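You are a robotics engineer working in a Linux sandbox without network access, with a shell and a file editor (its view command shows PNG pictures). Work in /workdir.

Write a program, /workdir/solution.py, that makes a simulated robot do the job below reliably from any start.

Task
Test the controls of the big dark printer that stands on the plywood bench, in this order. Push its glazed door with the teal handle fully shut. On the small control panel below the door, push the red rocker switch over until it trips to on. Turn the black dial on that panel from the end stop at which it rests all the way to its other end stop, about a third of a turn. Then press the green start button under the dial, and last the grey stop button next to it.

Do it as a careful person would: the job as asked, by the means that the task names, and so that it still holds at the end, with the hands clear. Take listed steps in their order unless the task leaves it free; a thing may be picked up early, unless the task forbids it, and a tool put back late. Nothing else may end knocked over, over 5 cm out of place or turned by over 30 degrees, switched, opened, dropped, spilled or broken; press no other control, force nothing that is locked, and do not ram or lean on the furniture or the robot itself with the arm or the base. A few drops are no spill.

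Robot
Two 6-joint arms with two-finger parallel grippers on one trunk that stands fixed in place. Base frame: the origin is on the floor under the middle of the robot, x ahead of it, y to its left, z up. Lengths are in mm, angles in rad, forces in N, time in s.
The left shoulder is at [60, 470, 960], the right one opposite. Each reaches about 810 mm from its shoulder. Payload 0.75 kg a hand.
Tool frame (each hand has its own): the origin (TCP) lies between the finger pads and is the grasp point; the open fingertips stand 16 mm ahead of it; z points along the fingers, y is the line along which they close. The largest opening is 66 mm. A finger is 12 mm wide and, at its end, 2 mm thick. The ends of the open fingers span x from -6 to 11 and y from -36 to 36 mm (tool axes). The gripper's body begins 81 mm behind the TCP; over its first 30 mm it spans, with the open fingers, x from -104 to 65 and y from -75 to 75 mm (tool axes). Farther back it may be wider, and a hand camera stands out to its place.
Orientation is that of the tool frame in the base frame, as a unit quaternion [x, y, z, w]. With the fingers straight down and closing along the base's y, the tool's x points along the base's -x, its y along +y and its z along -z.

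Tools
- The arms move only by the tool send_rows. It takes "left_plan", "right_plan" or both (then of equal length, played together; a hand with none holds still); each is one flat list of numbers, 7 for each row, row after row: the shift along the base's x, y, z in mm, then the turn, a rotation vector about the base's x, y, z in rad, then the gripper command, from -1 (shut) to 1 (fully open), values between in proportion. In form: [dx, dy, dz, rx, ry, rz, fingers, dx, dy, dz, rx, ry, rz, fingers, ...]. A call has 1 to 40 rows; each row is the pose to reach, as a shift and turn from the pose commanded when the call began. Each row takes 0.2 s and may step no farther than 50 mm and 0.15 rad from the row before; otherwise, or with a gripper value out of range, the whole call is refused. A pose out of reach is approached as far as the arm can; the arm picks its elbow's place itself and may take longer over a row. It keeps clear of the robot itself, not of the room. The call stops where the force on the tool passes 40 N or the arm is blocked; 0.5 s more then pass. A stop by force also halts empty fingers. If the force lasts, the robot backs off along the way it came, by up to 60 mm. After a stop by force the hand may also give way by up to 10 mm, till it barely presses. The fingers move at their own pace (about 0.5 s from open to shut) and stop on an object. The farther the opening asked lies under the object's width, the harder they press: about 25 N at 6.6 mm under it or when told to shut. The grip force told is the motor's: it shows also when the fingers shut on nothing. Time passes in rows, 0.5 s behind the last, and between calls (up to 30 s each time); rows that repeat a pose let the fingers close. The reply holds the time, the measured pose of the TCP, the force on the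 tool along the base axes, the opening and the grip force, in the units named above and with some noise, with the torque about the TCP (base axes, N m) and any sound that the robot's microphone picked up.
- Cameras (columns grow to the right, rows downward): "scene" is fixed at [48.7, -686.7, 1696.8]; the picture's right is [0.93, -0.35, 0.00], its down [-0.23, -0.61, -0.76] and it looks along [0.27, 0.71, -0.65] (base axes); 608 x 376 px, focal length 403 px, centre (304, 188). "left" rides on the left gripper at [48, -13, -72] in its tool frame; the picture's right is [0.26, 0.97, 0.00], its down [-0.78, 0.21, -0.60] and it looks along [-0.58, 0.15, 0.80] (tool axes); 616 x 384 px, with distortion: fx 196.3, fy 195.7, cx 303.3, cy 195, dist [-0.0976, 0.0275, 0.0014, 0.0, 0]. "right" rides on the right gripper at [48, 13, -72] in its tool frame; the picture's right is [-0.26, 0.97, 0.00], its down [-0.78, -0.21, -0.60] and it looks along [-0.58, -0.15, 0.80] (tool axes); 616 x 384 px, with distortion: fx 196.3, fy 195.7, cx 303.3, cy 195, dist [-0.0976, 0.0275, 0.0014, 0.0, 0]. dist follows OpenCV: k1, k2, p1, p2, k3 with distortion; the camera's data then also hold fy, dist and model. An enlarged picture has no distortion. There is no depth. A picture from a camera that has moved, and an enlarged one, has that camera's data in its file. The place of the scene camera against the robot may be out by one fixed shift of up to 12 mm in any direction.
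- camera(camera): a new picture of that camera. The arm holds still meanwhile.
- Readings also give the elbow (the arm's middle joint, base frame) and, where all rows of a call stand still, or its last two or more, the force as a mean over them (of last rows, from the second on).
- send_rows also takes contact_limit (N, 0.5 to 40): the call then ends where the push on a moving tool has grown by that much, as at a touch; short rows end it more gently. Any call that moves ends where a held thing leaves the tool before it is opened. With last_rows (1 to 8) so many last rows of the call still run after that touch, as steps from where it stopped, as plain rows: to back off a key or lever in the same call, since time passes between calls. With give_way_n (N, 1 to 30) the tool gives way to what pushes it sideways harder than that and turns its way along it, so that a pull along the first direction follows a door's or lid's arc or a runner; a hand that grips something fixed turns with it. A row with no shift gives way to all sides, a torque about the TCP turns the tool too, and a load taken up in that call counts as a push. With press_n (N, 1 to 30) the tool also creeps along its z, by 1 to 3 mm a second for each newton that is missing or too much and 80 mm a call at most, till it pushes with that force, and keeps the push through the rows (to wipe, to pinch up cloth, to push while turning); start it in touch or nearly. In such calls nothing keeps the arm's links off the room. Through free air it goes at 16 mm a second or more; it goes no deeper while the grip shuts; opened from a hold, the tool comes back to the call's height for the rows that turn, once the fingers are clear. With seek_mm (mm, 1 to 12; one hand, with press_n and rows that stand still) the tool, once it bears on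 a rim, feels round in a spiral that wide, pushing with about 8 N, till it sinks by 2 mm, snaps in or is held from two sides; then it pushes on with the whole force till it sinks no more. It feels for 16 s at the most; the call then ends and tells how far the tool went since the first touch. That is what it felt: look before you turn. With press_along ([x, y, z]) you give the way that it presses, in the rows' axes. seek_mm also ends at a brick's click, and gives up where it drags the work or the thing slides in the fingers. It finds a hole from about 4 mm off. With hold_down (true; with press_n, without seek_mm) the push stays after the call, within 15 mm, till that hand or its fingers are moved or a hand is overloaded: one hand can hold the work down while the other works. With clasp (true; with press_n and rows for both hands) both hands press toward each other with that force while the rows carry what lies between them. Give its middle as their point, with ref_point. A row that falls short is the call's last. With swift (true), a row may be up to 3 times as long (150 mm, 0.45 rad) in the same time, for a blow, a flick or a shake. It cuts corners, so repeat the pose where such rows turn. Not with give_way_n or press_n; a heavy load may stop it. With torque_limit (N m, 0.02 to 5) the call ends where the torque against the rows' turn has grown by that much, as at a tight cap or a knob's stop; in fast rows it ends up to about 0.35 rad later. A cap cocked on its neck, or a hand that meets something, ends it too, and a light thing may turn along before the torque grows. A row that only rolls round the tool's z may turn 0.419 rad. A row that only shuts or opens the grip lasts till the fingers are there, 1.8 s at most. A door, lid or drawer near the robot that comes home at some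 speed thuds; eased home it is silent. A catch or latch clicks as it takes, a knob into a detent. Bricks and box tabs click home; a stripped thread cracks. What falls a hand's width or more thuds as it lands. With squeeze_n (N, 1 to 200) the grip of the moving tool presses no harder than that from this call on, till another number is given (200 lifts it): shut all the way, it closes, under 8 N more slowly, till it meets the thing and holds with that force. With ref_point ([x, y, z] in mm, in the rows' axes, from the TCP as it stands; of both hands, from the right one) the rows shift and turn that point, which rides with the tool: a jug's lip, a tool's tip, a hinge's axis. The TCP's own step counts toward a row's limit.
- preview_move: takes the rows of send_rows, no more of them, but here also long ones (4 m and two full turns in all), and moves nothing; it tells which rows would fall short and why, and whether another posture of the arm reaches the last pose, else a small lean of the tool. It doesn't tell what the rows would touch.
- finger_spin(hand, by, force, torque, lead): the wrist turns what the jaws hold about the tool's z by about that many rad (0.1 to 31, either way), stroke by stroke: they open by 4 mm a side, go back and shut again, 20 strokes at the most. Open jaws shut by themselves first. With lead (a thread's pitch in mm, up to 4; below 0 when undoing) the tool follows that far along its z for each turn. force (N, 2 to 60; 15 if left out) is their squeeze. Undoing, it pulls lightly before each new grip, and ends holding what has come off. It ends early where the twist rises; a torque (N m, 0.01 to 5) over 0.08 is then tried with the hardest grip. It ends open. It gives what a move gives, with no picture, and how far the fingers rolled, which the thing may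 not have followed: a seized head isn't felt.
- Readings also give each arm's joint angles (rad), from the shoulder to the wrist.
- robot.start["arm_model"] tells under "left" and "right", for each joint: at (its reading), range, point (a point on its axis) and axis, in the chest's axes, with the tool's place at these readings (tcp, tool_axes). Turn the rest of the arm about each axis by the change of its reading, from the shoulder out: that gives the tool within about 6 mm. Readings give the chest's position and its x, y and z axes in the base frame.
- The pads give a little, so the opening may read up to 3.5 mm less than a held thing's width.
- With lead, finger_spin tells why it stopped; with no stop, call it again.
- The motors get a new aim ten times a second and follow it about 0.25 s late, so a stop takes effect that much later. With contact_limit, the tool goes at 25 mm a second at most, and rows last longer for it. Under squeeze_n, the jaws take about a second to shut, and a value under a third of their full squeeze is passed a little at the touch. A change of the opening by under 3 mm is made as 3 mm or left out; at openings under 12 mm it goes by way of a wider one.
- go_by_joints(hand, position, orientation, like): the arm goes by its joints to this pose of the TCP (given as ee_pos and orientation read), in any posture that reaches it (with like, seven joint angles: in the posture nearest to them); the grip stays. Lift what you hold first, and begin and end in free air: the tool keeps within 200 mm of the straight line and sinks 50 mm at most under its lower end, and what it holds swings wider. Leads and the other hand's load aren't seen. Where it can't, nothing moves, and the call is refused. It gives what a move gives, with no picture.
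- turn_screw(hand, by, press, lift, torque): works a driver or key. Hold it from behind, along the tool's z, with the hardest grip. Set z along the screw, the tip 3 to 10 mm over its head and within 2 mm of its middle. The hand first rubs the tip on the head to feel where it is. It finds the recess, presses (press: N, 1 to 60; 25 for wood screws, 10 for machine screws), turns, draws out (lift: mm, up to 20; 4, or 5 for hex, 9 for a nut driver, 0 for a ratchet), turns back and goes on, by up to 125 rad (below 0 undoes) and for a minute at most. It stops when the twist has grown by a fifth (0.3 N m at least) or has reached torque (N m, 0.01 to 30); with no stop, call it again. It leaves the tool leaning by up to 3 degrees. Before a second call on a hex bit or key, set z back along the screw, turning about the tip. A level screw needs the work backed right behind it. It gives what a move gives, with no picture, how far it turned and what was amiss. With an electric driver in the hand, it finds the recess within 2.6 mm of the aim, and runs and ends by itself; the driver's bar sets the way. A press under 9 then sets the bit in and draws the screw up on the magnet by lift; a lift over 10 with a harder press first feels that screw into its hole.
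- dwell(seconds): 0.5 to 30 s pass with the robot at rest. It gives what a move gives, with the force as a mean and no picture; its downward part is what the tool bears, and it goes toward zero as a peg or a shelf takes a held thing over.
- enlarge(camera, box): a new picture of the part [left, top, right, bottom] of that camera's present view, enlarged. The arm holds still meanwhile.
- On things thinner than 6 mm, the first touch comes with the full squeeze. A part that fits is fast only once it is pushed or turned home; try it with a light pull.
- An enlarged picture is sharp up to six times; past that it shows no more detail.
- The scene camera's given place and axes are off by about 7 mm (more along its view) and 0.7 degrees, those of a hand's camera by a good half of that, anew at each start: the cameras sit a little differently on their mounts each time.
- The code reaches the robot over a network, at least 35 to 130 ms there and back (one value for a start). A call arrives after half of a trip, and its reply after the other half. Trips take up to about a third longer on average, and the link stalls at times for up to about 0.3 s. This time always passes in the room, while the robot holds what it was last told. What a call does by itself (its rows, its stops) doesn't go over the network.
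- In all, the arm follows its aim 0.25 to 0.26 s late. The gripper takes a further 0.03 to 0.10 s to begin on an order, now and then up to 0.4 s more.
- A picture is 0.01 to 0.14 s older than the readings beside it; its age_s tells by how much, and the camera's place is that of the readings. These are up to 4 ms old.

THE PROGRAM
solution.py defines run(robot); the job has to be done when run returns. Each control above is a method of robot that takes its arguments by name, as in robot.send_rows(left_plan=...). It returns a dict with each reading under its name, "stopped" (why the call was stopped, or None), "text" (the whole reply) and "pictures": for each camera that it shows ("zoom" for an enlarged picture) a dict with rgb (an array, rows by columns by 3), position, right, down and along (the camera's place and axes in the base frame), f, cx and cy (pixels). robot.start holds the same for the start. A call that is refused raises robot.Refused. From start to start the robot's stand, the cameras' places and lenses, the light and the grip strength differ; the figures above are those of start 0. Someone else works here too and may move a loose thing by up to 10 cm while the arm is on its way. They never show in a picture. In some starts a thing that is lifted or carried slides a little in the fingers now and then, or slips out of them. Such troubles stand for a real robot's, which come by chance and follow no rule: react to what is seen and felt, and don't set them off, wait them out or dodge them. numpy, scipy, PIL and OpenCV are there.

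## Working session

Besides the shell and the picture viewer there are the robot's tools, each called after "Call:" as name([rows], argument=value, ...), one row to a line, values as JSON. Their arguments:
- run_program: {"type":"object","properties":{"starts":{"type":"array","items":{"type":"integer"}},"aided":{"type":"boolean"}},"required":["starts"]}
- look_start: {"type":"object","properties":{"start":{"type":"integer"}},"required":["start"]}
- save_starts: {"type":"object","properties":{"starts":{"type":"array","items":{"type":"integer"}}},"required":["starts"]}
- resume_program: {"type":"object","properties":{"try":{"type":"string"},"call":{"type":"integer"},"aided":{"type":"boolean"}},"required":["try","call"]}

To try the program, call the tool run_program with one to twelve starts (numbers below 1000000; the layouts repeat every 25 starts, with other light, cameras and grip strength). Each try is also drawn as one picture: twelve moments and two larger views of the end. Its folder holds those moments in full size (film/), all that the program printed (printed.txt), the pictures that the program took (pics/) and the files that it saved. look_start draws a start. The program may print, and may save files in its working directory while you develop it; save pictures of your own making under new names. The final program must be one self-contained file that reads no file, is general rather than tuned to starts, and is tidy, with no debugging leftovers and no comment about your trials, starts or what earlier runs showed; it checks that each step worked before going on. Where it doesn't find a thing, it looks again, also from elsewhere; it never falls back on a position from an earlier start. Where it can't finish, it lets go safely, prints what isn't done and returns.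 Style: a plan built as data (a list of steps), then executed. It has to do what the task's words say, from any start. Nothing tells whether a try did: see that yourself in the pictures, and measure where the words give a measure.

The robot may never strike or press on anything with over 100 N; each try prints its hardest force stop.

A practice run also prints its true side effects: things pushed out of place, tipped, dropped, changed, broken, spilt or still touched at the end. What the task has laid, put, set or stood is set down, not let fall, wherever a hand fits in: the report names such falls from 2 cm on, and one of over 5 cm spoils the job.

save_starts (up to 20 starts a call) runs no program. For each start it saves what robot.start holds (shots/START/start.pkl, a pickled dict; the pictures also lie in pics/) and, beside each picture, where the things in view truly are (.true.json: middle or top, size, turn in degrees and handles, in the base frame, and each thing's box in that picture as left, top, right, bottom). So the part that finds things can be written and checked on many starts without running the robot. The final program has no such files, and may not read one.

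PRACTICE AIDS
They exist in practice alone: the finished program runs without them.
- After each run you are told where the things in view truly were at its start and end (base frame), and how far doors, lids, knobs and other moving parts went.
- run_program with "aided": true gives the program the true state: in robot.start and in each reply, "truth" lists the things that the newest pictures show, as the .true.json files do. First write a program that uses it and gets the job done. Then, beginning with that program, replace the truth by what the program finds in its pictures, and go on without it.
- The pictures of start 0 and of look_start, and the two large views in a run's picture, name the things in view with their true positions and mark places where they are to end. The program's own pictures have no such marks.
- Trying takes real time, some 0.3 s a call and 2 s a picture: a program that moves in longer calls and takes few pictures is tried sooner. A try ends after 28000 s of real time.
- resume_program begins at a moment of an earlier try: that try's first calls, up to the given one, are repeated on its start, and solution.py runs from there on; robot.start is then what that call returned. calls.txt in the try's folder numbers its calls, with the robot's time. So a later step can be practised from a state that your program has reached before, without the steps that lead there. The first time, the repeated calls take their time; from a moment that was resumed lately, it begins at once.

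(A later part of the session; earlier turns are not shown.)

Call:
run_program(starts=[124,125,126,127,128,129,130,132,133,134,135,136])

```text
start 124: the program ran to its end; ended at 183 s after 148 calls; force stops 0; side effects: none; picture: runs/026_start124/film.png
truly, at the start (base frame, mm): bench printer door middle [439.0, 158.0, 1142.0], turned to 25.0 degrees (shut 0.0, open 120.0); bench printer power switch middle [503.0, 116.0, 832.0], turned to -12.0 degrees (shut -12.0, open 12.0); bench printer file dial middle [501.0, 4.0, 846.0], turned to -60.0 degrees (shut -60.0, open 60.0); bench printer start button middle [502.0, 14.0, 820.0], slid to -0.0 (shut 0.0, open 2.0); bench printer stop button middle [502.0, -7.0, 820.0], slid to -0.0 (shut 0.0, open 2.0); lower left cabinet door middle [490.0, -568.0, 1094.0], turned to 0.0 degrees (shut 0.0, open 112.0); printer two door middle [540.0, -541.0, 1095.0], turned to 0.0 degrees (shut 0.0, open 88.0)
truly, at the end (base frame, mm): bench printer door middle [530.0, 139.0, 1142.0], turned to -0.0 degrees (shut 0.0, open 120.0); bench printer power switch middle [504.0, 116.0, 834.0], turned to 12.0 degrees (shut -12.0, open 12.0); bench printer file dial middle [501.0, 4.0, 846.0], turned to 60.0 degrees (shut -60.0, open 60.0); bench printer start button middle [502.0, 14.0, 820.0], slid to -0.0 (shut 0.0, open 2.0); bench printer stop button middle [502.0, -7.0, 820.0], slid to -0.0 (shut 0.0, open 2.0); lower left cabinet door middle [490.0, -568.0, 1094.0], turned to 0.0 degrees (shut 0.0, open 112.0); printer two door middle [540.0, -541.0, 1095.0], turned to 0.0 degrees (shut 0.0, open 88.0); memory stick middle [523.0, -46.0, 851.0], turned 90.0 degrees
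truly, parts that move: bench printer door turns from 0 (shut) to 120 (open) degrees: 25 at the start, -0 to 25 on the way, -0 at the end; bench printer power switch turns from -12 (shut) to 12 (open) degrees: -12 at the start, -12 to 12 on the way, 12 at the end; bench printer file dial turns from -60 (shut) to 60 (open) degrees: -60 at the start, -60 to 60 on the way, 60 at the end; bench printer start button slides from 0 (shut) to 2 (open) mm: -0 at the start, -0 to 2 on the way, -0 at the end; bench printer stop button slides from 0 (shut) to 2 (open) mm: -0 at the start, -0 to 2 on the way, -0 at the end; lower left cabinet door turns from 0 (shut) to 112 (open) degrees: 0 at the start, 0 to 0 on the way, 0 at the end; printer two door turns from 0 (shut) to 88 (open) degrees: 0 at the start, 0 to 0 on the way, 0 at the end; printer two print head slides from -216 (shut) to 26 (open) mm: 0 at the start, 0 to 0 on the way, 0 at the end
All steps are done.

start 125: the simulator could not run this start; take another

start 126: the program ran to its end; ended at 186 s after 141 calls; force stops 0; side effects: none; picture: runs/026_start126/film.png
truly, at the start (base frame, mm): bench printer door middle [389.0, 208.0, 1142.0], turned to 25.0 degrees (shut 0.0, open 120.0); bench printer power switch middle [453.0, 166.0, 832.0], turned to -12.0 degrees (shut -12.0, open 12.0); bench printer file dial middle [451.0, 54.0, 846.0], turned to -60.0 degrees (shut -60.0, open 60.0); bench printer start button middle [452.0, 64.0, 820.0], slid to -0.0 (shut 0.0, open 2.0); bench printer stop button middle [452.0, 43.0, 820.0], slid to -0.0 (shut 0.0, open 2.0); lower left cabinet door middle [440.0, -518.0, 1094.0], turned to 0.0 degrees (shut 0.0, open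 112.0); printer two door middle [490.0, -491.0, 1095.0], turned to 0.0 degrees (shut 0.0, open 88.0); printer two print head middle [635.0, -581.0, 1240.0], slid to 0.0 (shut -216.0, open 26.0); printer two gantry middle [670.0, -486.0, 1220.0], slid to 0.0 (shut -70.0, open 210.0); bench printer print head middle [590.0, 61.0, 1317.0], slid to 0.0 (shut -280.0, open 15.0); printer two heated bed middle [675.0, -473.0, 935.0], slid to -0.0 (shut -54.0, open 214.0)
truly, at the end (base frame, mm): bench printer door middle [480.0, 189.0, 1142.0], turned to -0.0 degrees (shut 0.0, open 120.0); bench printer power switch middle [454.0, 166.0, 834.0], turned to 12.0 degrees (shut -12.0, open 12.0); bench printer file dial middle [451.0, 54.0, 846.0], turned to 60.0 degrees (shut -60.0, open 60.0); bench printer start button middle [452.0, 64.0, 820.0], slid to -0.0 (shut 0.0, open 2.0); bench printer stop button middle [452.0, 43.0, 820.0], slid to -0.0 (shut 0.0, open 2.0); lower left cabinet door middle [440.0, -518.0, 1094.0], turned to 0.0 degrees (shut 0.0, open 112.0); printer two door middle [490.0, -491.0, 1095.0], turned to 0.0 degrees (shut 0.0, open 88.0); memory stick middle [473.0, 4.0, 851.0], turned 90.0 degrees; printer two print head middle [635.0, -581.0, 1240.0], slid to 0.0 (shut -216.0, open 26.0); printer two gantry middle [670.0, -486.0, 1220.0], slid to 0.0 (shut -70.0, open 210.0); printer two heated bed middle [675.0, -473.0, 935.0], slid to -0.0 (shut -54.0, open 214.0)
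truly, parts that move: bench printer door turns from 0 (shut) to 120 (open) degrees: 25 at the start, 0 to 25 on the way, -0 at the end; bench printer power switch turns from -12 (shut) to 12 (open) degrees: -12 at the start, -12 to 12 on the way, 12 at the end; bench printer file dial turns from -60 (shut) to 60 (open) degrees: -60 at the start, -60 to 60 on the way, 60 at the end; bench printer start button slides from 0 (shut) to 2 (open) mm: -0 at the start, -0 to 2 on the way, -0 at the end; bench printer stop button slides from 0 (shut) to 2 (open) mm: -0 at the start, -0 to 2 on the way, -0 at the end; lower left cabinet door turns from 0 (shut) to 112 (open) degrees: 0 at the start, 0 to 0 on the way, 0 at the end; printer two door turns from 0 (shut) to 88 (open) degrees: 0 at the start, 0 to 0 on the way, 0 at the end; printer two print head slides from -216 (shut) to 26 (open) mm: 0 at the start, 0 to 0 on the way, 0 at the end
All steps are done.

start 127: the program ran to its end; ended at 184 s after 143 calls; force stops 0; side effects: none; picture: runs/026_start127/film.png
truly, at the start (base frame, mm): bench printer door middle [489.0, 158.0, 1142.0], turned to 25.0 degrees (shut 0.0, open 120.0); bench printer power switch middle [553.0, 116.0, 832.0], turned to -12.0 degrees (shut -12.0, open 12.0); bench printer file dial middle [551.0, 4.0, 846.0], turned to -60.0 degrees (shut -60.0, open 60.0); bench printer start button middle [552.0, 14.0, 820.0], slid to -0.0 (shut 0.0, open 2.0); bench printer stop button middle [552.0, -7.0, 820.0], slid to -0.0 (shut 0.0, open 2.0); lower left cabinet door middle [540.0, -568.0, 1094.0], turned to 0.0 degrees (shut 0.0, open 112.0); printer two door middle [590.0, -541.0, 1095.0], turned to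 0.0 degrees (shut 0.0, open 88.0)
truly, at the end (base frame, mm): bench printer door middle [580.0, 139.0, 1142.0], turned to -0.0 degrees (shut 0.0, open 120.0); bench printer power switch middle [554.0, 116.0, 834.0], turned to 12.0 degrees (shut -12.0, open 12.0); bench printer file dial middle [551.0, 4.0, 846.0], turned to 60.0 degrees (shut -60.0, open 60.0); bench printer start button middle [552.0, 14.0, 820.0], slid to -0.0 (shut 0.0, open 2.0); bench printer stop button middle [552.0, -7.0, 820.0], slid to -0.0 (shut 0.0, open 2.0); lower left cabinet door middle [540.0, -568.0, 1094.0], turned to 0.0 degrees (shut 0.0, open 112.0); printer two door middle [590.0, -541.0, 1095.0], turned to 0.0 degrees (shut 0.0, open 88.0); memory stick middle [572.0, -46.0, 851.0], turned 90.0 degrees
truly, parts that move: bench printer door turns from 0 (shut) to 120 (open) degrees: 25 at the start, -0 to 25 on the way, -0 at the end; bench printer power switch turns from -12 (shut) to 12 (open) degrees: -12 at the start, -12 to 12 on the way, 12 at the end; bench printer file dial turns from -60 (shut) to 60 (open) degrees: -60 at the start, -60 to 60 on the way, 60 at the end; bench printer start button slides from 0 (shut) to 2 (open) mm: -0 at the start, -0 to 2 on the way, -0 at the end; bench printer stop button slides from 0 (shut) to 2 (open) mm: -0 at the start, -0 to 2 on the way, -0 at the end; lower left cabinet door turns from 0 (shut) to 112 (open) degrees: 0 at the start, 0 to 0 on the way, 0 at the end; printer two door turns from 0 (shut) to 88 (open) degrees: 0 at the start, 0 to 0 on the way, 0 at the end; bench printer print head slides from -280 (shut) to 15 (open) mm: 0 at the start, 0 to 0 on the way, 0 at the end
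All steps are done.

start 128: the program ran to its end; ended at 177 s after 139 calls; force stops 0; side effects: none; picture: runs/026_start128/film.png
truly, at the start (base frame, mm): bench printer door middle [439.0, 258.0, 1142.0], turned to 25.0 degrees (shut 0.0, open 120.0); bench printer power switch middle [503.0, 216.0, 832.0], turned to -12.0 degrees (shut -12.0, open 12.0); bench printer file dial middle [501.0, 104.0, 846.0], turned to -60.0 degrees (shut -60.0, open 60.0); bench printer start button middle [502.0, 114.0, 820.0], slid to -0.0 (shut 0.0, open 2.0); bench printer stop button middle [502.0, 93.0, 820.0], slid to -0.0 (shut 0.0, open 2.0); lower left cabinet door middle [490.0, -468.0, 1094.0], turned to 0.0 degrees (shut 0.0, open 112.0); printer two door middle [540.0, -441.0, 1095.0], turned to 0.0 degrees (shut 0.0, open 88.0); printer two print head middle [685.0, -531.0, 1240.0], slid to 0.0 (shut -216.0, open 26.0); printer two gantry middle [720.0, -436.0, 1220.0], slid to 0.0 (shut -70.0, open 210.0)
truly, at the end (base frame, mm): bench printer door middle [530.0, 239.0, 1142.0], turned to 0.0 degrees (shut 0.0, open 120.0); bench printer power switch middle [504.0, 216.0, 834.0], turned to 12.0 degrees (shut -12.0, open 12.0); bench printer file dial middle [501.0, 104.0, 846.0], turned to 60.0 degrees (shut -60.0, open 60.0); bench printer start button middle [502.0, 114.0, 820.0], slid to -0.0 (shut 0.0, open 2.0); bench printer stop button middle [502.0, 93.0, 820.0], slid to -0.0 (shut 0.0, open 2.0); lower left cabinet door middle [490.0, -468.0, 1094.0], turned to 0.0 degrees (shut 0.0, open 112.0); printer two door middle [540.0, -441.0, 1095.0], turned to 0.0 degrees (shut 0.0, open 88.0); memory stick middle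 [523.0, 54.0, 851.0], turned 90.0 degrees; printer two print head middle [685.0, -531.0, 1240.0], slid to 0.0 (shut -216.0, open 26.0); printer two gantry middle [720.0, -436.0, 1220.0], slid to 0.0 (shut -70.0, open 210.0)
truly, parts that move: bench printer door turns from 0 (shut) to 120 (open) degrees: 25 at the start, 0 to 25 on the way, 0 at the end; bench printer power switch turns from -12 (shut) to 12 (open) degrees: -12 at the start, -12 to 12 on the way, 12 at the end; bench printer file dial turns from -60 (shut) to 60 (open) degrees: -60 at the start, -60 to 60 on the way, 60 at the end; bench printer start button slides from 0 (shut) to 2 (open) mm: -0 at the start, -0 to 2 on the way, -0 at the end; bench printer stop button slides from 0 (shut) to 2 (open) mm: -0 at the start, -0 to 2 on the way, -0 at the end; lower left cabinet door turns from 0 (shut) to 112 (open) degrees: 0 at the start, 0 to 0 on the way, 0 at the end; printer two door turns from 0 (shut) to 88 (open) degrees: 0 at the start, 0 to 0 on the way, 0 at the end; printer two print head slides from -216 (shut) to 26 (open) mm: 0 at the start, 0 to 0 on the way, 0 at the end
All steps are done.

start 129: the program ran to its end; ended at 174 s after 140 calls; force stops 0; side effects: none; picture: runs/026_start129/film.png
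truly, at the start (base frame, mm): bench printer door middle [389.0, 208.0, 1142.0], turned to 25.0 degrees (shut 0.0, open 120.0); bench printer power switch middle [453.0, 166.0, 832.0], turned to -12.0 degrees (shut -12.0, open 12.0); bench printer file dial middle [451.0, 54.0, 846.0], turned to -60.0 degrees (shut -60.0, open 60.0); bench printer start button middle [452.0, 64.0, 820.0], slid to -0.0 (shut 0.0, open 2.0); bench printer stop button middle [452.0, 43.0, 820.0], slid to -0.0 (shut 0.0, open 2.0); lower left cabinet door middle [440.0, -518.0, 1094.0], turned to 0.0 degrees (shut 0.0, open 112.0); printer two door middle [490.0, -491.0, 1095.0], turned to 0.0 degrees (shut 0.0, open 88.0); printer two print head middle [635.0, -581.0, 1240.0], slid to 0.0 (shut -216.0, open 26.0); printer two heated bed middle [675.0, -473.0, 935.0], slid to -0.0 (shut -54.0, open 214.0); bench printer gantry middle [625.0, 193.0, 1297.0], slid to 0.0 (shut -35.0, open 325.0)
truly, at the end (base frame, mm): bench printer door middle [480.0, 189.0, 1142.0], turned to 0.0 degrees (shut 0.0, open 120.0); bench printer power switch middle [454.0, 166.0, 834.0], turned to 12.0 degrees (shut -12.0, open 12.0); bench printer file dial middle [451.0, 54.0, 846.0], turned to 60.0 degrees (shut -60.0, open 60.0); bench printer start button middle [452.0, 64.0, 820.0], slid to -0.0 (shut 0.0, open 2.0); bench printer stop button middle [452.0, 43.0, 820.0], slid to -0.0 (shut 0.0, open 2.0); lower left cabinet door middle [440.0, -518.0, 1094.0], turned to 0.0 degrees (shut 0.0, open 112.0); printer two door middle [490.0, -491.0, 1095.0], turned to 0.0 degrees (shut 0.0, open 88.0); memory stick middle [473.0, 4.0, 851.0], turned 90.0 degrees; printer two print head middle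 [635.0, -581.0, 1240.0], slid to 0.0 (shut -216.0, open 26.0); printer two heated bed middle [675.0, -473.0, 935.0], slid to -0.0 (shut -54.0, open 214.0)
truly, parts that move: bench printer door turns from 0 (shut) to 120 (open) degrees: 25 at the start, 0 to 25 on the way, 0 at the end; bench printer power switch turns from -12 (shut) to 12 (open) degrees: -12 at the start, -12 to 12 on the way, 12 at the end; bench printer file dial turns from -60 (shut) to 60 (open) degrees: -60 at the start, -60 to 60 on the way, 60 at the end; bench printer start button slides from 0 (shut) to 2 (open) mm: -0 at the start, -0 to 2 on the way, -0 at the end; bench printer stop button slides from 0 (shut) to 2 (open) mm: -0 at the start, -0 to 2 on the way, -0 at the end; lower left cabinet door turns from 0 (shut) to 112 (open) degrees: 0 at the start, 0 to 0 on the way, 0 at the end; printer two door turns from 0 (shut) to 88 (open) degrees: 0 at the start, 0 to 0 on the way, 0 at the end; printer two print head slides from -216 (shut) to 26 (open) mm: 0 at the start, 0 to 0 on the way, 0 at the end
All steps are done.

start 130: the program ran to its end; ended at 179 s after 142 calls; force stops 0; side effects: none; picture: runs/026_start130/film.png
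truly, at the start (base frame, mm): bench printer door middle [439.0, 158.0, 1142.0], turned to 25.0 degrees (shut 0.0, open 120.0); bench printer power switch middle [503.0, 116.0, 832.0], turned to -12.0 degrees (shut -12.0, open 12.0); bench printer file dial middle [501.0, 4.0, 846.0], turned to -60.0 degrees (shut -60.0, open 60.0); bench printer start button middle [502.0, 14.0, 820.0], slid to -0.0 (shut 0.0, open 2.0); bench printer stop button middle [502.0, -7.0, 820.0], slid to -0.0 (shut 0.0, open 2.0); lower left cabinet door middle [490.0, -568.0, 1094.0], turned to 0.0 degrees (shut 0.0, open 112.0); printer two door middle [540.0, -541.0, 1095.0], turned to 0.0 degrees (shut 0.0, open 88.0); printer two print head middle [685.0, -631.0, 1240.0], slid to 0.0 (shut -216.0, open 26.0)
truly, at the end (base frame, mm): bench printer door middle [530.0, 139.0, 1142.0], turned to -0.0 degrees (shut 0.0, open 120.0); bench printer power switch middle [504.0, 116.0, 834.0], turned to 12.0 degrees (shut -12.0, open 12.0); bench printer file dial middle [501.0, 4.0, 846.0], turned to 60.0 degrees (shut -60.0, open 60.0); bench printer start button middle [502.0, 14.0, 820.0], slid to -0.0 (shut 0.0, open 2.0); bench printer stop button middle [502.0, -7.0, 820.0], slid to -0.0 (shut 0.0, open 2.0); lower left cabinet door middle [490.0, -568.0, 1094.0], turned to 0.0 degrees (shut 0.0, open 112.0); printer two door middle [540.0, -541.0, 1095.0], turned to 0.0 degrees (shut 0.0, open 88.0); memory stick middle [523.0, -46.0, 851.0], turned 90.0 degrees; printer two print head middle [685.0, -631.0, 1240.0], slid to 0.0 (shut -216.0, open 26.0)
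truly, parts that move: bench printer door turns from 0 (shut) to 120 (open) degrees: 25 at the start, -0 to 25 on the way, -0 at the end; bench printer power switch turns from -12 (shut) to 12 (open) degrees: -12 at the start, -12 to 12 on the way, 12 at the end; bench printer file dial turns from -60 (shut) to 60 (open) degrees: -60 at the start, -60 to 60 on the way, 60 at the end; bench printer start button slides from 0 (shut) to 2 (open) mm: -0 at the start, -0 to 2 on the way, -0 at the end; bench printer stop button slides from 0 (shut) to 2 (open) mm: -0 at the start, -0 to 2 on the way, -0 at the end; lower left cabinet door turns from 0 (shut) to 112 (open) degrees: 0 at the start, 0 to 0 on the way, 0 at the end; printer two door turns from 0 (shut) to 88 (open) degrees: 0 at the start, 0 to 0 on the way, 0 at the end; printer two print head slides from -216 (shut) to 26 (open) mm: 0 at the start, 0 to 0 on the way, 0 at the end
All steps are done.

start 132: the program ran to its end; ended at 179 s after 137 calls; force stops 0; side effects: none; picture: runs/026_start132/film.png
truly, at the start (base frame, mm): bench printer door middle [389.0, 208.0, 1142.0], turned to 25.0 degrees (shut 0.0, open 120.0); bench printer power switch middle [453.0, 166.0, 832.0], turned to -12.0 degrees (shut -12.0, open 12.0); bench printer file dial middle [451.0, 54.0, 846.0], turned to -60.0 degrees (shut -60.0, open 60.0); bench printer start button middle [452.0, 64.0, 820.0], slid to -0.0 (shut 0.0, open 2.0); bench printer stop button middle [452.0, 43.0, 820.0], slid to -0.0 (shut 0.0, open 2.0); lower left cabinet door middle [440.0, -518.0, 1094.0], turned to 0.0 degrees (shut 0.0, open 112.0); printer two door middle [490.0, -491.0, 1095.0], turned to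 0.0 degrees (shut 0.0, open 88.0); printer two print head middle [635.0, -581.0, 1240.0], slid to 0.0 (shut -216.0, open 26.0); bench printer print head middle [590.0, 61.0, 1317.0], slid to 0.0 (shut -280.0, open 15.0); bench printer gantry middle [625.0, 193.0, 1297.0], slid to 0.0 (shut -35.0, open 325.0); printer two heated bed middle [675.0, -473.0, 935.0], slid to -0.0 (shut -54.0, open 214.0)
truly, at the end (base frame, mm): bench printer door middle [480.0, 189.0, 1142.0], turned to -0.0 degrees (shut 0.0, open 120.0); bench printer power switch middle [454.0, 166.0, 834.0], turned to 12.0 degrees (shut -12.0, open 12.0); bench printer file dial middle [451.0, 54.0, 846.0], turned to 60.0 degrees (shut -60.0, open 60.0); bench printer start button middle [452.0, 64.0, 820.0], slid to -0.0 (shut 0.0, open 2.0); bench printer stop button middle [452.0, 43.0, 820.0], slid to -0.0 (shut 0.0, open 2.0); lower left cabinet door middle [440.0, -518.0, 1094.0], turned to 0.0 degrees (shut 0.0, open 112.0); printer two door middle [490.0, -491.0, 1095.0], turned to 0.0 degrees (shut 0.0, open 88.0); memory stick middle [473.0, 4.0, 851.0], turned 90.0 degrees; printer two print head middle [635.0, -581.0, 1240.0], slid to 0.0 (shut -216.0, open 26.0); printer two heated bed middle [675.0, -473.0, 935.0], slid to -0.0 (shut -54.0, open 214.0)
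truly, parts that move: bench printer door turns from 0 (shut) to 120 (open) degrees: 25 at the start, 0 to 25 on the way, -0 at the end; bench printer power switch turns from -12 (shut) to 12 (open) degrees: -12 at the start, -12 to 12 on the way, 12 at the end; bench printer file dial turns from -60 (shut) to 60 (open) degrees: -60 at the start, -60 to 60 on the way, 60 at the end; bench printer start button slides from 0 (shut) to 2 (open) mm: -0 at the start, -0 to 2 on the way, -0 at the end; bench printer stop button slides from 0 (shut) to 2 (open) mm: -0 at the start, -0 to 2 on the way, -0 at the end; lower left cabinet door turns from 0 (shut) to 112 (open) degrees: 0 at the start, 0 to 0 on the way, 0 at the end; printer two door turns from 0 (shut) to 88 (open) degrees: 0 at the start, 0 to 0 on the way, 0 at the end; printer two print head slides from -216 (shut) to 26 (open) mm: 0 at the start, 0 to 0 on the way, 0 at the end
All steps are done.

start 133: the program ran to its end; ended at 176 s after 143 calls; force stops 0; side effects: none; picture: runs/026_start133/film.png
truly, at the start (base frame, mm): bench printer door middle [439.0, 158.0, 1142.0], turned to 25.0 degrees (shut 0.0, open 120.0); bench printer power switch middle [503.0, 116.0, 832.0], turned to -12.0 degrees (shut -12.0, open 12.0); bench printer file dial middle [501.0, 4.0, 846.0], turned to -60.0 degrees (shut -60.0, open 60.0); bench printer start button middle [502.0, 14.0, 820.0], slid to -0.0 (shut 0.0, open 2.0); bench printer stop button middle [502.0, -7.0, 820.0], slid to -0.0 (shut 0.0, open 2.0); lower left cabinet door middle [490.0, -568.0, 1094.0], turned to 0.0 degrees (shut 0.0, open 112.0); printer two door middle [540.0, -541.0, 1095.0], turned to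 0.0 degrees (shut 0.0, open 88.0); printer two print head middle [685.0, -631.0, 1240.0], slid to 0.0 (shut -216.0, open 26.0)
truly, at the end (base frame, mm): bench printer door middle [530.0, 139.0, 1142.0], turned to 0.0 degrees (shut 0.0, open 120.0); bench printer power switch middle [504.0, 116.0, 834.0], turned to 12.0 degrees (shut -12.0, open 12.0); bench printer file dial middle [501.0, 4.0, 846.0], turned to 60.0 degrees (shut -60.0, open 60.0); bench printer start button middle [502.0, 14.0, 820.0], slid to -0.0 (shut 0.0, open 2.0); bench printer stop button middle [502.0, -7.0, 820.0], slid to -0.0 (shut 0.0, open 2.0); lower left cabinet door middle [490.0, -568.0, 1094.0], turned to 0.0 degrees (shut 0.0, open 112.0); printer two door middle [540.0, -541.0, 1095.0], turned to 0.0 degrees (shut 0.0, open 88.0); memory stick middle [523.0, -46.0, 851.0], turned 90.0 degrees; printer two print head middle [685.0, -631.0, 1240.0], slid to 0.0 (shut -216.0, open 26.0)
truly, parts that move: bench printer door turns from 0 (shut) to 120 (open) degrees: 25 at the start, 0 to 25 on the way, 0 at the end; bench printer power switch turns from -12 (shut) to 12 (open) degrees: -12 at the start, -12 to 12 on the way, 12 at the end; bench printer file dial turns from -60 (shut) to 60 (open) degrees: -60 at the start, -60 to 60 on the way, 60 at the end; bench printer start button slides from 0 (shut) to 2 (open) mm: -0 at the start, -0 to 2 on the way, -0 at the end; bench printer stop button slides from 0 (shut) to 2 (open) mm: -0 at the start, -0 to 2 on the way, -0 at the end; lower left cabinet door turns from 0 (shut) to 112 (open) degrees: 0 at the start, 0 to 0 on the way, 0 at the end; printer two door turns from 0 (shut) to 88 (open) degrees: 0 at the start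, 0 to 0 on the way, 0 at the end; printer two print head slides from -216 (shut) to 26 (open) mm: 0 at the start, 0 to 0 on the way, 0 at the end
All steps are done.

start 134: the program ran to its end; ended at 177 s after 142 calls; force stops 0; side effects: none; picture: runs/026_start134/film.png
truly, at the start (base frame, mm): bench printer door middle [439.0, 258.0, 1142.0], turned to 25.0 degrees (shut 0.0, open 120.0); bench printer power switch middle [503.0, 216.0, 832.0], turned to -12.0 degrees (shut -12.0, open 12.0); bench printer file dial middle [501.0, 104.0, 846.0], turned to -60.0 degrees (shut -60.0, open 60.0); bench printer stop button middle [502.0, 93.0, 820.0], slid to -0.0 (shut 0.0, open 2.0); lower left cabinet door middle [490.0, -468.0, 1094.0], turned to 0.0 degrees (shut 0.0, open 112.0); printer two door middle [540.0, -441.0, 1095.0], turned to 0.0 degrees (shut 0.0, open 88.0)
truly, at the end (base frame, mm): bench printer door middle [530.0, 239.0, 1142.0], turned to -0.0 degrees (shut 0.0, open 120.0); bench printer power switch middle [504.0, 216.0, 834.0], turned to 12.0 degrees (shut -12.0, open 12.0); bench printer file dial middle [501.0, 104.0, 846.0], turned to 60.0 degrees (shut -60.0, open 60.0); bench printer start button middle [502.0, 114.0, 820.0], slid to -0.0 (shut 0.0, open 2.0); bench printer stop button middle [502.0, 93.0, 820.0], slid to -0.0 (shut 0.0, open 2.0); lower left cabinet door middle [490.0, -468.0, 1094.0], turned to 0.0 degrees (shut 0.0, open 112.0); printer two door middle [540.0, -441.0, 1095.0], turned to 0.0 degrees (shut 0.0, open 88.0); memory stick middle [523.0, 54.0, 851.0], turned 90.0 degrees
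truly, parts that move: bench printer door turns from 0 (shut) to 120 (open) degrees: 25 at the start, 0 to 25 on the way, -0 at the end; bench printer power switch turns from -12 (shut) to 12 (open) degrees: -12 at the start, -12 to 12 on the way, 12 at the end; bench printer file dial turns from -60 (shut) to 60 (open) degrees: -60 at the start, -60 to 60 on the way, 60 at the end; bench printer stop button slides from 0 (shut) to 2 (open) mm: -0 at the start, -0 to 2 on the way, -0 at the end; lower left cabinet door turns from 0 (shut) to 112 (open) degrees: 0 at the start, 0 to 0 on the way, 0 at the end; printer two door turns from 0 (shut) to 88 (open) degrees: 0 at the start, 0 to 0 on the way, 0 at the end; bench printer start button slides from 0 (shut) to 2 (open) mm: -0 at the start, -0 to 2 on the way, -0 at the end; printer two print head slides from -216 (shut) to 26 (open) mm: 0 at the start, 0 to 0 on the way, 0 at the end
All steps are done.

start 135: the program ran to its end; ended at 166 s after 136 calls; force stops 0; side effects: none; picture: runs/026_start135/film.png
truly, at the start (base frame, mm): bench printer door middle [389.0, 208.0, 1142.0], turned to 25.0 degrees (shut 0.0, open 120.0); bench printer power switch middle [453.0, 166.0, 832.0], turned to -12.0 degrees (shut -12.0, open 12.0); bench printer file dial middle [451.0, 54.0, 846.0], turned to -60.0 degrees (shut -60.0, open 60.0); bench printer start button middle [452.0, 64.0, 820.0], slid to -0.0 (shut 0.0, open 2.0); bench printer stop button middle [452.0, 43.0, 820.0], slid to -0.0 (shut 0.0, open 2.0); lower left cabinet door middle [440.0, -518.0, 1094.0], turned to 0.0 degrees (shut 0.0, open 112.0); printer two door middle [490.0, -491.0, 1095.0], turned to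 0.0 degrees (shut 0.0, open 88.0); printer two print head middle [635.0, -581.0, 1240.0], slid to 0.0 (shut -216.0, open 26.0); printer two gantry middle [670.0, -486.0, 1220.0], slid to 0.0 (shut -70.0, open 210.0); printer two heated bed middle [675.0, -473.0, 935.0], slid to -0.0 (shut -54.0, open 214.0); bench printer gantry middle [625.0, 193.0, 1297.0], slid to 0.0 (shut -35.0, open 325.0)
truly, at the end (base frame, mm): bench printer door middle [480.0, 189.0, 1142.0], turned to 0.0 degrees (shut 0.0, open 120.0); bench printer power switch middle [454.0, 166.0, 834.0], turned to 12.0 degrees (shut -12.0, open 12.0); bench printer file dial middle [451.0, 54.0, 846.0], turned to 60.0 degrees (shut -60.0, open 60.0); bench printer start button middle [452.0, 64.0, 820.0], slid to -0.0 (shut 0.0, open 2.0); bench printer stop button middle [452.0, 43.0, 820.0], slid to -0.0 (shut 0.0, open 2.0); lower left cabinet door middle [440.0, -518.0, 1094.0], turned to 0.0 degrees (shut 0.0, open 112.0); printer two door middle [490.0, -491.0, 1095.0], turned to 0.0 degrees (shut 0.0, open 88.0); memory stick middle [473.0, 4.0, 851.0], turned 90.0 degrees; printer two print head middle [635.0, -581.0, 1240.0], slid to 0.0 (shut -216.0, open 26.0); printer two gantry middle [670.0, -486.0, 1220.0], slid to 0.0 (shut -70.0, open 210.0); printer two heated bed middle [675.0, -473.0, 935.0], slid to -0.0 (shut -54.0, open 214.0)
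truly, parts that move: bench printer door turns from 0 (shut) to 120 (open) degrees: 25 at the start, 0 to 25 on the way, 0 at the end; bench printer power switch turns from -12 (shut) to 12 (open) degrees: -12 at the start, -12 to 12 on the way, 12 at the end; bench printer file dial turns from -60 (shut) to 60 (open) degrees: -60 at the start, -60 to 60 on the way, 60 at the end; bench printer start button slides from 0 (shut) to 2 (open) mm: -0 at the start, -0 to 2 on the way, -0 at the end; bench printer stop button slides from 0 (shut) to 2 (open) mm: -0 at the start, -0 to 2 on the way, -0 at the end; lower left cabinet door turns from 0 (shut) to 112 (open) degrees: 0 at the start, 0 to 0 on the way, 0 at the end; printer two door turns from 0 (shut) to 88 (open) degrees: 0 at the start, 0 to 0 on the way, 0 at the end; printer two print head slides from -216 (shut) to 26 (open) mm: 0 at the start, 0 to 0 on the way, 0 at the end
All steps are done.

start 136: the program ran to its end; ended at 176 s after 142 calls; force stops 0; side effects: none; picture: runs/026_start136/film.png
truly, at the start (base frame, mm): bench printer door middle [439.0, 208.0, 1142.0], turned to 25.0 degrees (shut 0.0, open 120.0); bench printer power switch middle [503.0, 166.0, 832.0], turned to -12.0 degrees (shut -12.0, open 12.0); bench printer file dial middle [501.0, 54.0, 846.0], turned to -60.0 degrees (shut -60.0, open 60.0); bench printer start button middle [502.0, 64.0, 820.0], slid to -0.0 (shut 0.0, open 2.0); bench printer stop button middle [502.0, 43.0, 820.0], slid to -0.0 (shut 0.0, open 2.0); lower left cabinet door middle [490.0, -518.0, 1094.0], turned to 0.0 degrees (shut 0.0, open 112.0); printer two door middle [540.0, -491.0, 1095.0], turned to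 0.0 degrees (shut 0.0, open 88.0)
truly, at the end (base frame, mm): bench printer door middle [530.0, 189.0, 1142.0], turned to -0.0 degrees (shut 0.0, open 120.0); bench printer power switch middle [504.0, 166.0, 834.0], turned to 12.0 degrees (shut -12.0, open 12.0); bench printer file dial middle [501.0, 54.0, 846.0], turned to 60.0 degrees (shut -60.0, open 60.0); bench printer start button middle [502.0, 64.0, 820.0], slid to -0.0 (shut 0.0, open 2.0); bench printer stop button middle [502.0, 43.0, 820.0], slid to -0.0 (shut 0.0, open 2.0); lower left cabinet door middle [490.0, -518.0, 1094.0], turned to 0.0 degrees (shut 0.0, open 112.0); printer two door middle [540.0, -491.0, 1095.0], turned to 0.0 degrees (shut 0.0, open 88.0); memory stick middle [523.0, 4.0, 851.0], turned 90.0 degrees; printer two print head middle [685.0, -581.0, 1240.0], slid to 0.0 (shut -216.0, open 26.0)
truly, parts that move: bench printer door turns from 0 (shut) to 120 (open) degrees: 25 at the start, 0 to 25 on the way, -0 at the end; bench printer power switch turns from -12 (shut) to 12 (open) degrees: -12 at the start, -12 to 12 on the way, 12 at the end; bench printer file dial turns from -60 (shut) to 60 (open) degrees: -60 at the start, -60 to 60 on the way, 60 at the end; bench printer start button slides from 0 (shut) to 2 (open) mm: -0 at the start, -0 to 2 on the way, -0 at the end; bench printer stop button slides from 0 (shut) to 2 (open) mm: -0 at the start, -0 to 2 on the way, -0 at the end; lower left cabinet door turns from 0 (shut) to 112 (open) degrees: 0 at the start, 0 to 0 on the way, 0 at the end; printer two door turns from 0 (shut) to 88 (open) degrees: 0 at the start, 0 to 0 on the way, 0 at the end; printer two print head slides from -216 (shut) to 26 (open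) mm: 0 at the start, 0 to 0 on the way, 0 at the end
All steps are done.
```

View /workdir/runs/025_start123/film.png

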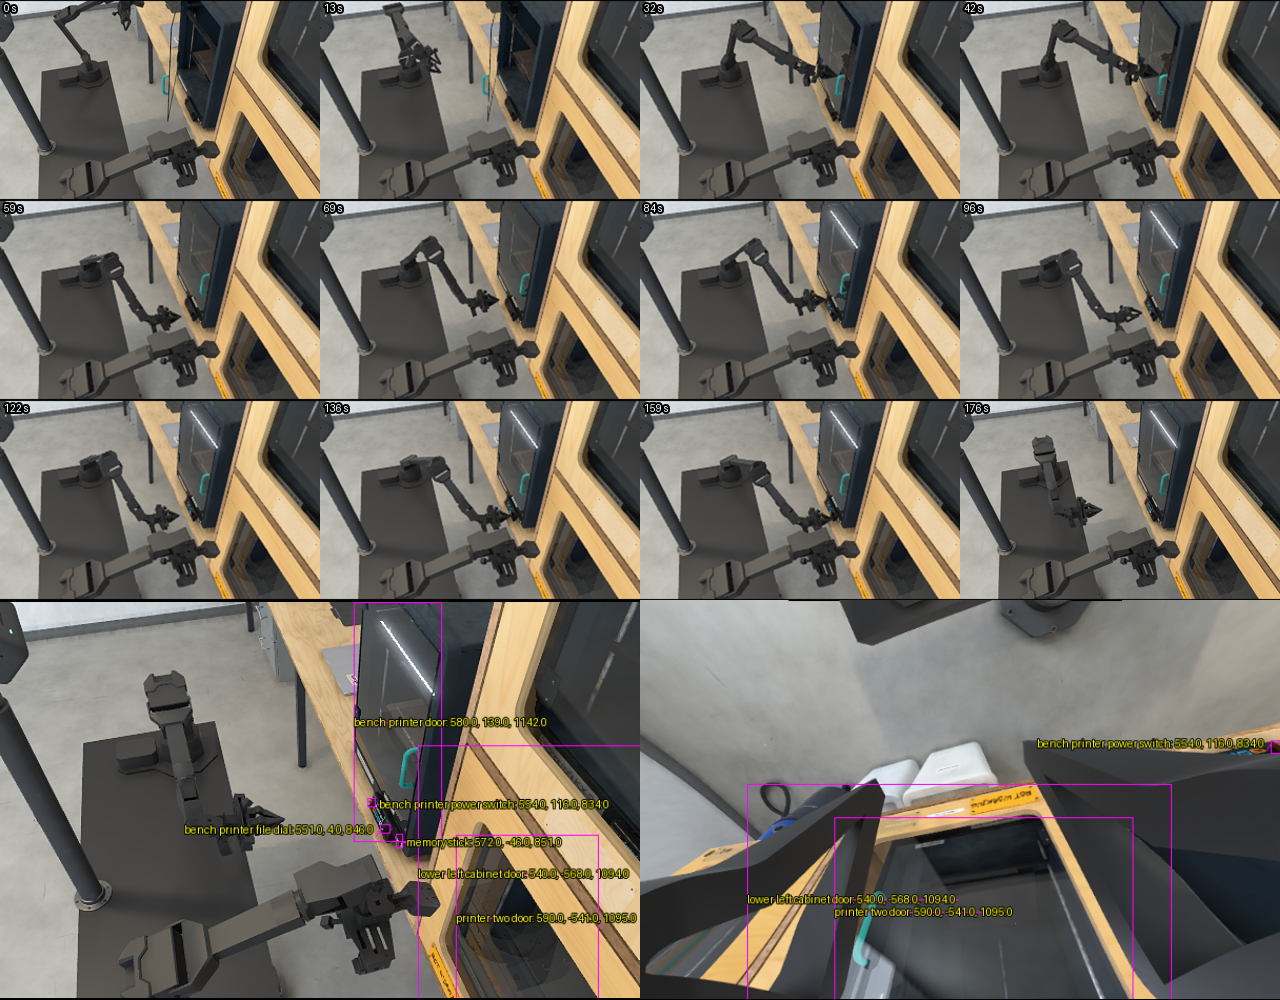

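```bash
cd /workdir && head -5 runs/025_start123/calls.txt | cut -c1-250; grep -c -i click runs/025_start*/calls.txt; cat runs/025_start*/printed.txt | sort | uniq -c
```

```text
1 2.8 s send_rows
2 6.8 s send_rows
3 11.0 s send_rows
4 11.1 s enlarge
5 12.7 s send_rows
runs/025_start112/calls.txt:0
runs/025_start113/calls.txt:0
runs/025_start114/calls.txt:0
runs/025_start115/calls.txt:0
runs/025_start116/calls.txt:0
runs/025_start117/calls.txt:0
runs/025_start118/calls.txt:0
runs/025_start119/calls.txt:0
runs/025_start120/calls.txt:0
runs/025_start121/calls.txt:0
runs/025_start122/calls.txt:0
runs/025_start123/calls.txt:0
     12 All steps are done.
```

```bash
cd /workdir && for r in runs/023_start*; do echo "$r: $(awk '/^STEP [^d]/{s=$2" "$3" "$4} /click/{printf "[%s] ", s}' $r/debug.txt)"; done; cmp solution.py final_candidate.py && echo same; cat runs/026_start*/printed.txt | sort | uniq -c; grep -n '#' solution.py | cut -c1-150
```

```text
runs/023_start109: [push the door] [switch the power] [turn the dial] [press the start] [press the stop] 
runs/023_start111: [push the door] [switch the power] [turn the dial] [press the start] [press the stop] 
runs/023_start22: [push the door] [switch the power] [turn the dial] [press the start] [press the stop] 
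runs/023_start35: [push the door] [switch the power] [turn the dial] [press the start] [press the stop] 
same
     11 All steps are done.
14:# The control panel. Its frame: origin on its face under the middle of the dial,
15:# axes to the right, up the face and out of it. Lengths in mm, angles in degrees.
18:LABELS = np.array([      # middle (right, up), width and height of the printed words
19:    (-112.5, 11.7, 18.5, 3.6),   # POWER
20:    (-14.8, 12.2, 13.0, 3.6),    # GEAR
21:    (0.0, 16.8, 14.0, 2.6),      # HEAT
22:    (15.1, 12.2, 10.5, 3.2),     # KNOB
23:    (-9.2, -33.5, 16.0, 3.0),    # START
24:    (10.6, -33.5, 15.0, 3.0)])   # STOP
25:ROCKER = np.array([-112.0, -11.7, 0.0])     # its pivot
26:ROCKER_MARKS = np.array([                   # I and O: up and out from the pivot, width, height
87:    origin: np.ndarray      # in the camera's axes
88:    axes: np.ndarray        # in the camera's axes
89:    rocker: float = 0.0     # positive is on
90:    dial: float = 0.0       # clockwise from the top
193:# The printer's door, in the printer's frame: origin as the panel's, x into the printer, z up.
194:HINGE = np.array([18.0, 350.0, 269.0])      # on the hinge line, at the height of the handle
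195:HANDLE = np.array([-25.0, -405.5, 0.0])     # middle of the handle's bar from there, door shut
197:PUSH_SPOT = np.array([0.0, -340.0, 0.0])    # on the pane beside the handle
199:# The left hand, in its tool frame.
200:FINGERTIP = np.array([3.5, 0.0, 16.0])      # middle of the shut fingers' end
201:ROLL_POINT = np.array([0.5, 0.0, 16.0])     # between the fingers' ends, on the wrist's axis
204:FACING = np.array([[0, 1, 0], [1, 0, 0], [0, 0, -1.0]])     # tool axes square to the panel, in its frame
206:# Poses near the robot, clear of the door's swing. Views are position, pitch and yaw.
212:SLAB_X, SLAB_Z = 365.0, 990.0   # the hand clears the robot's own slab ahead of this x or over this z
214:# Where the fingertips go, in the panel's frame.
215:ROCKER_SPOT = np.array([-112.0, -2.0, 10.5])    # on its I half
216:ROCKER_SLANT = 30.0                             # up the panel, along the arc of that half
217:DIAL_SPOT = np.array([0.0, 0.0, 8.0])           # round the dial, higher than the buttons
218:VIEW_LEVEL = -16.0                              # from here down the shut fingers hide no mark
221:OVERTURN = 20.0                                 # makes up for the pads' slip on the dial
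275:            # The command is reset to the pose as read, which lies amid the slack.
316:            # Close under the force stop, much of which is friction, one longer stroke has to do it.
365:        self.seen = None        # latest sighting of the panel
366:        self.yaw = 0.0          # of the printer
367:        self.origin = None      # of the panel, where the arm's readings put it
368:        self.lean = np.eye(3)   # turns the tool's axes as read into its true axes
369:        self.track = []         # the TCP at each close look: as seen, as read
370:        self.dial_stop = None   # the end stop to which the dial is to go
503:        # Slanting toward the hinge, the arm swings instead of stretching, with far less friction.
```

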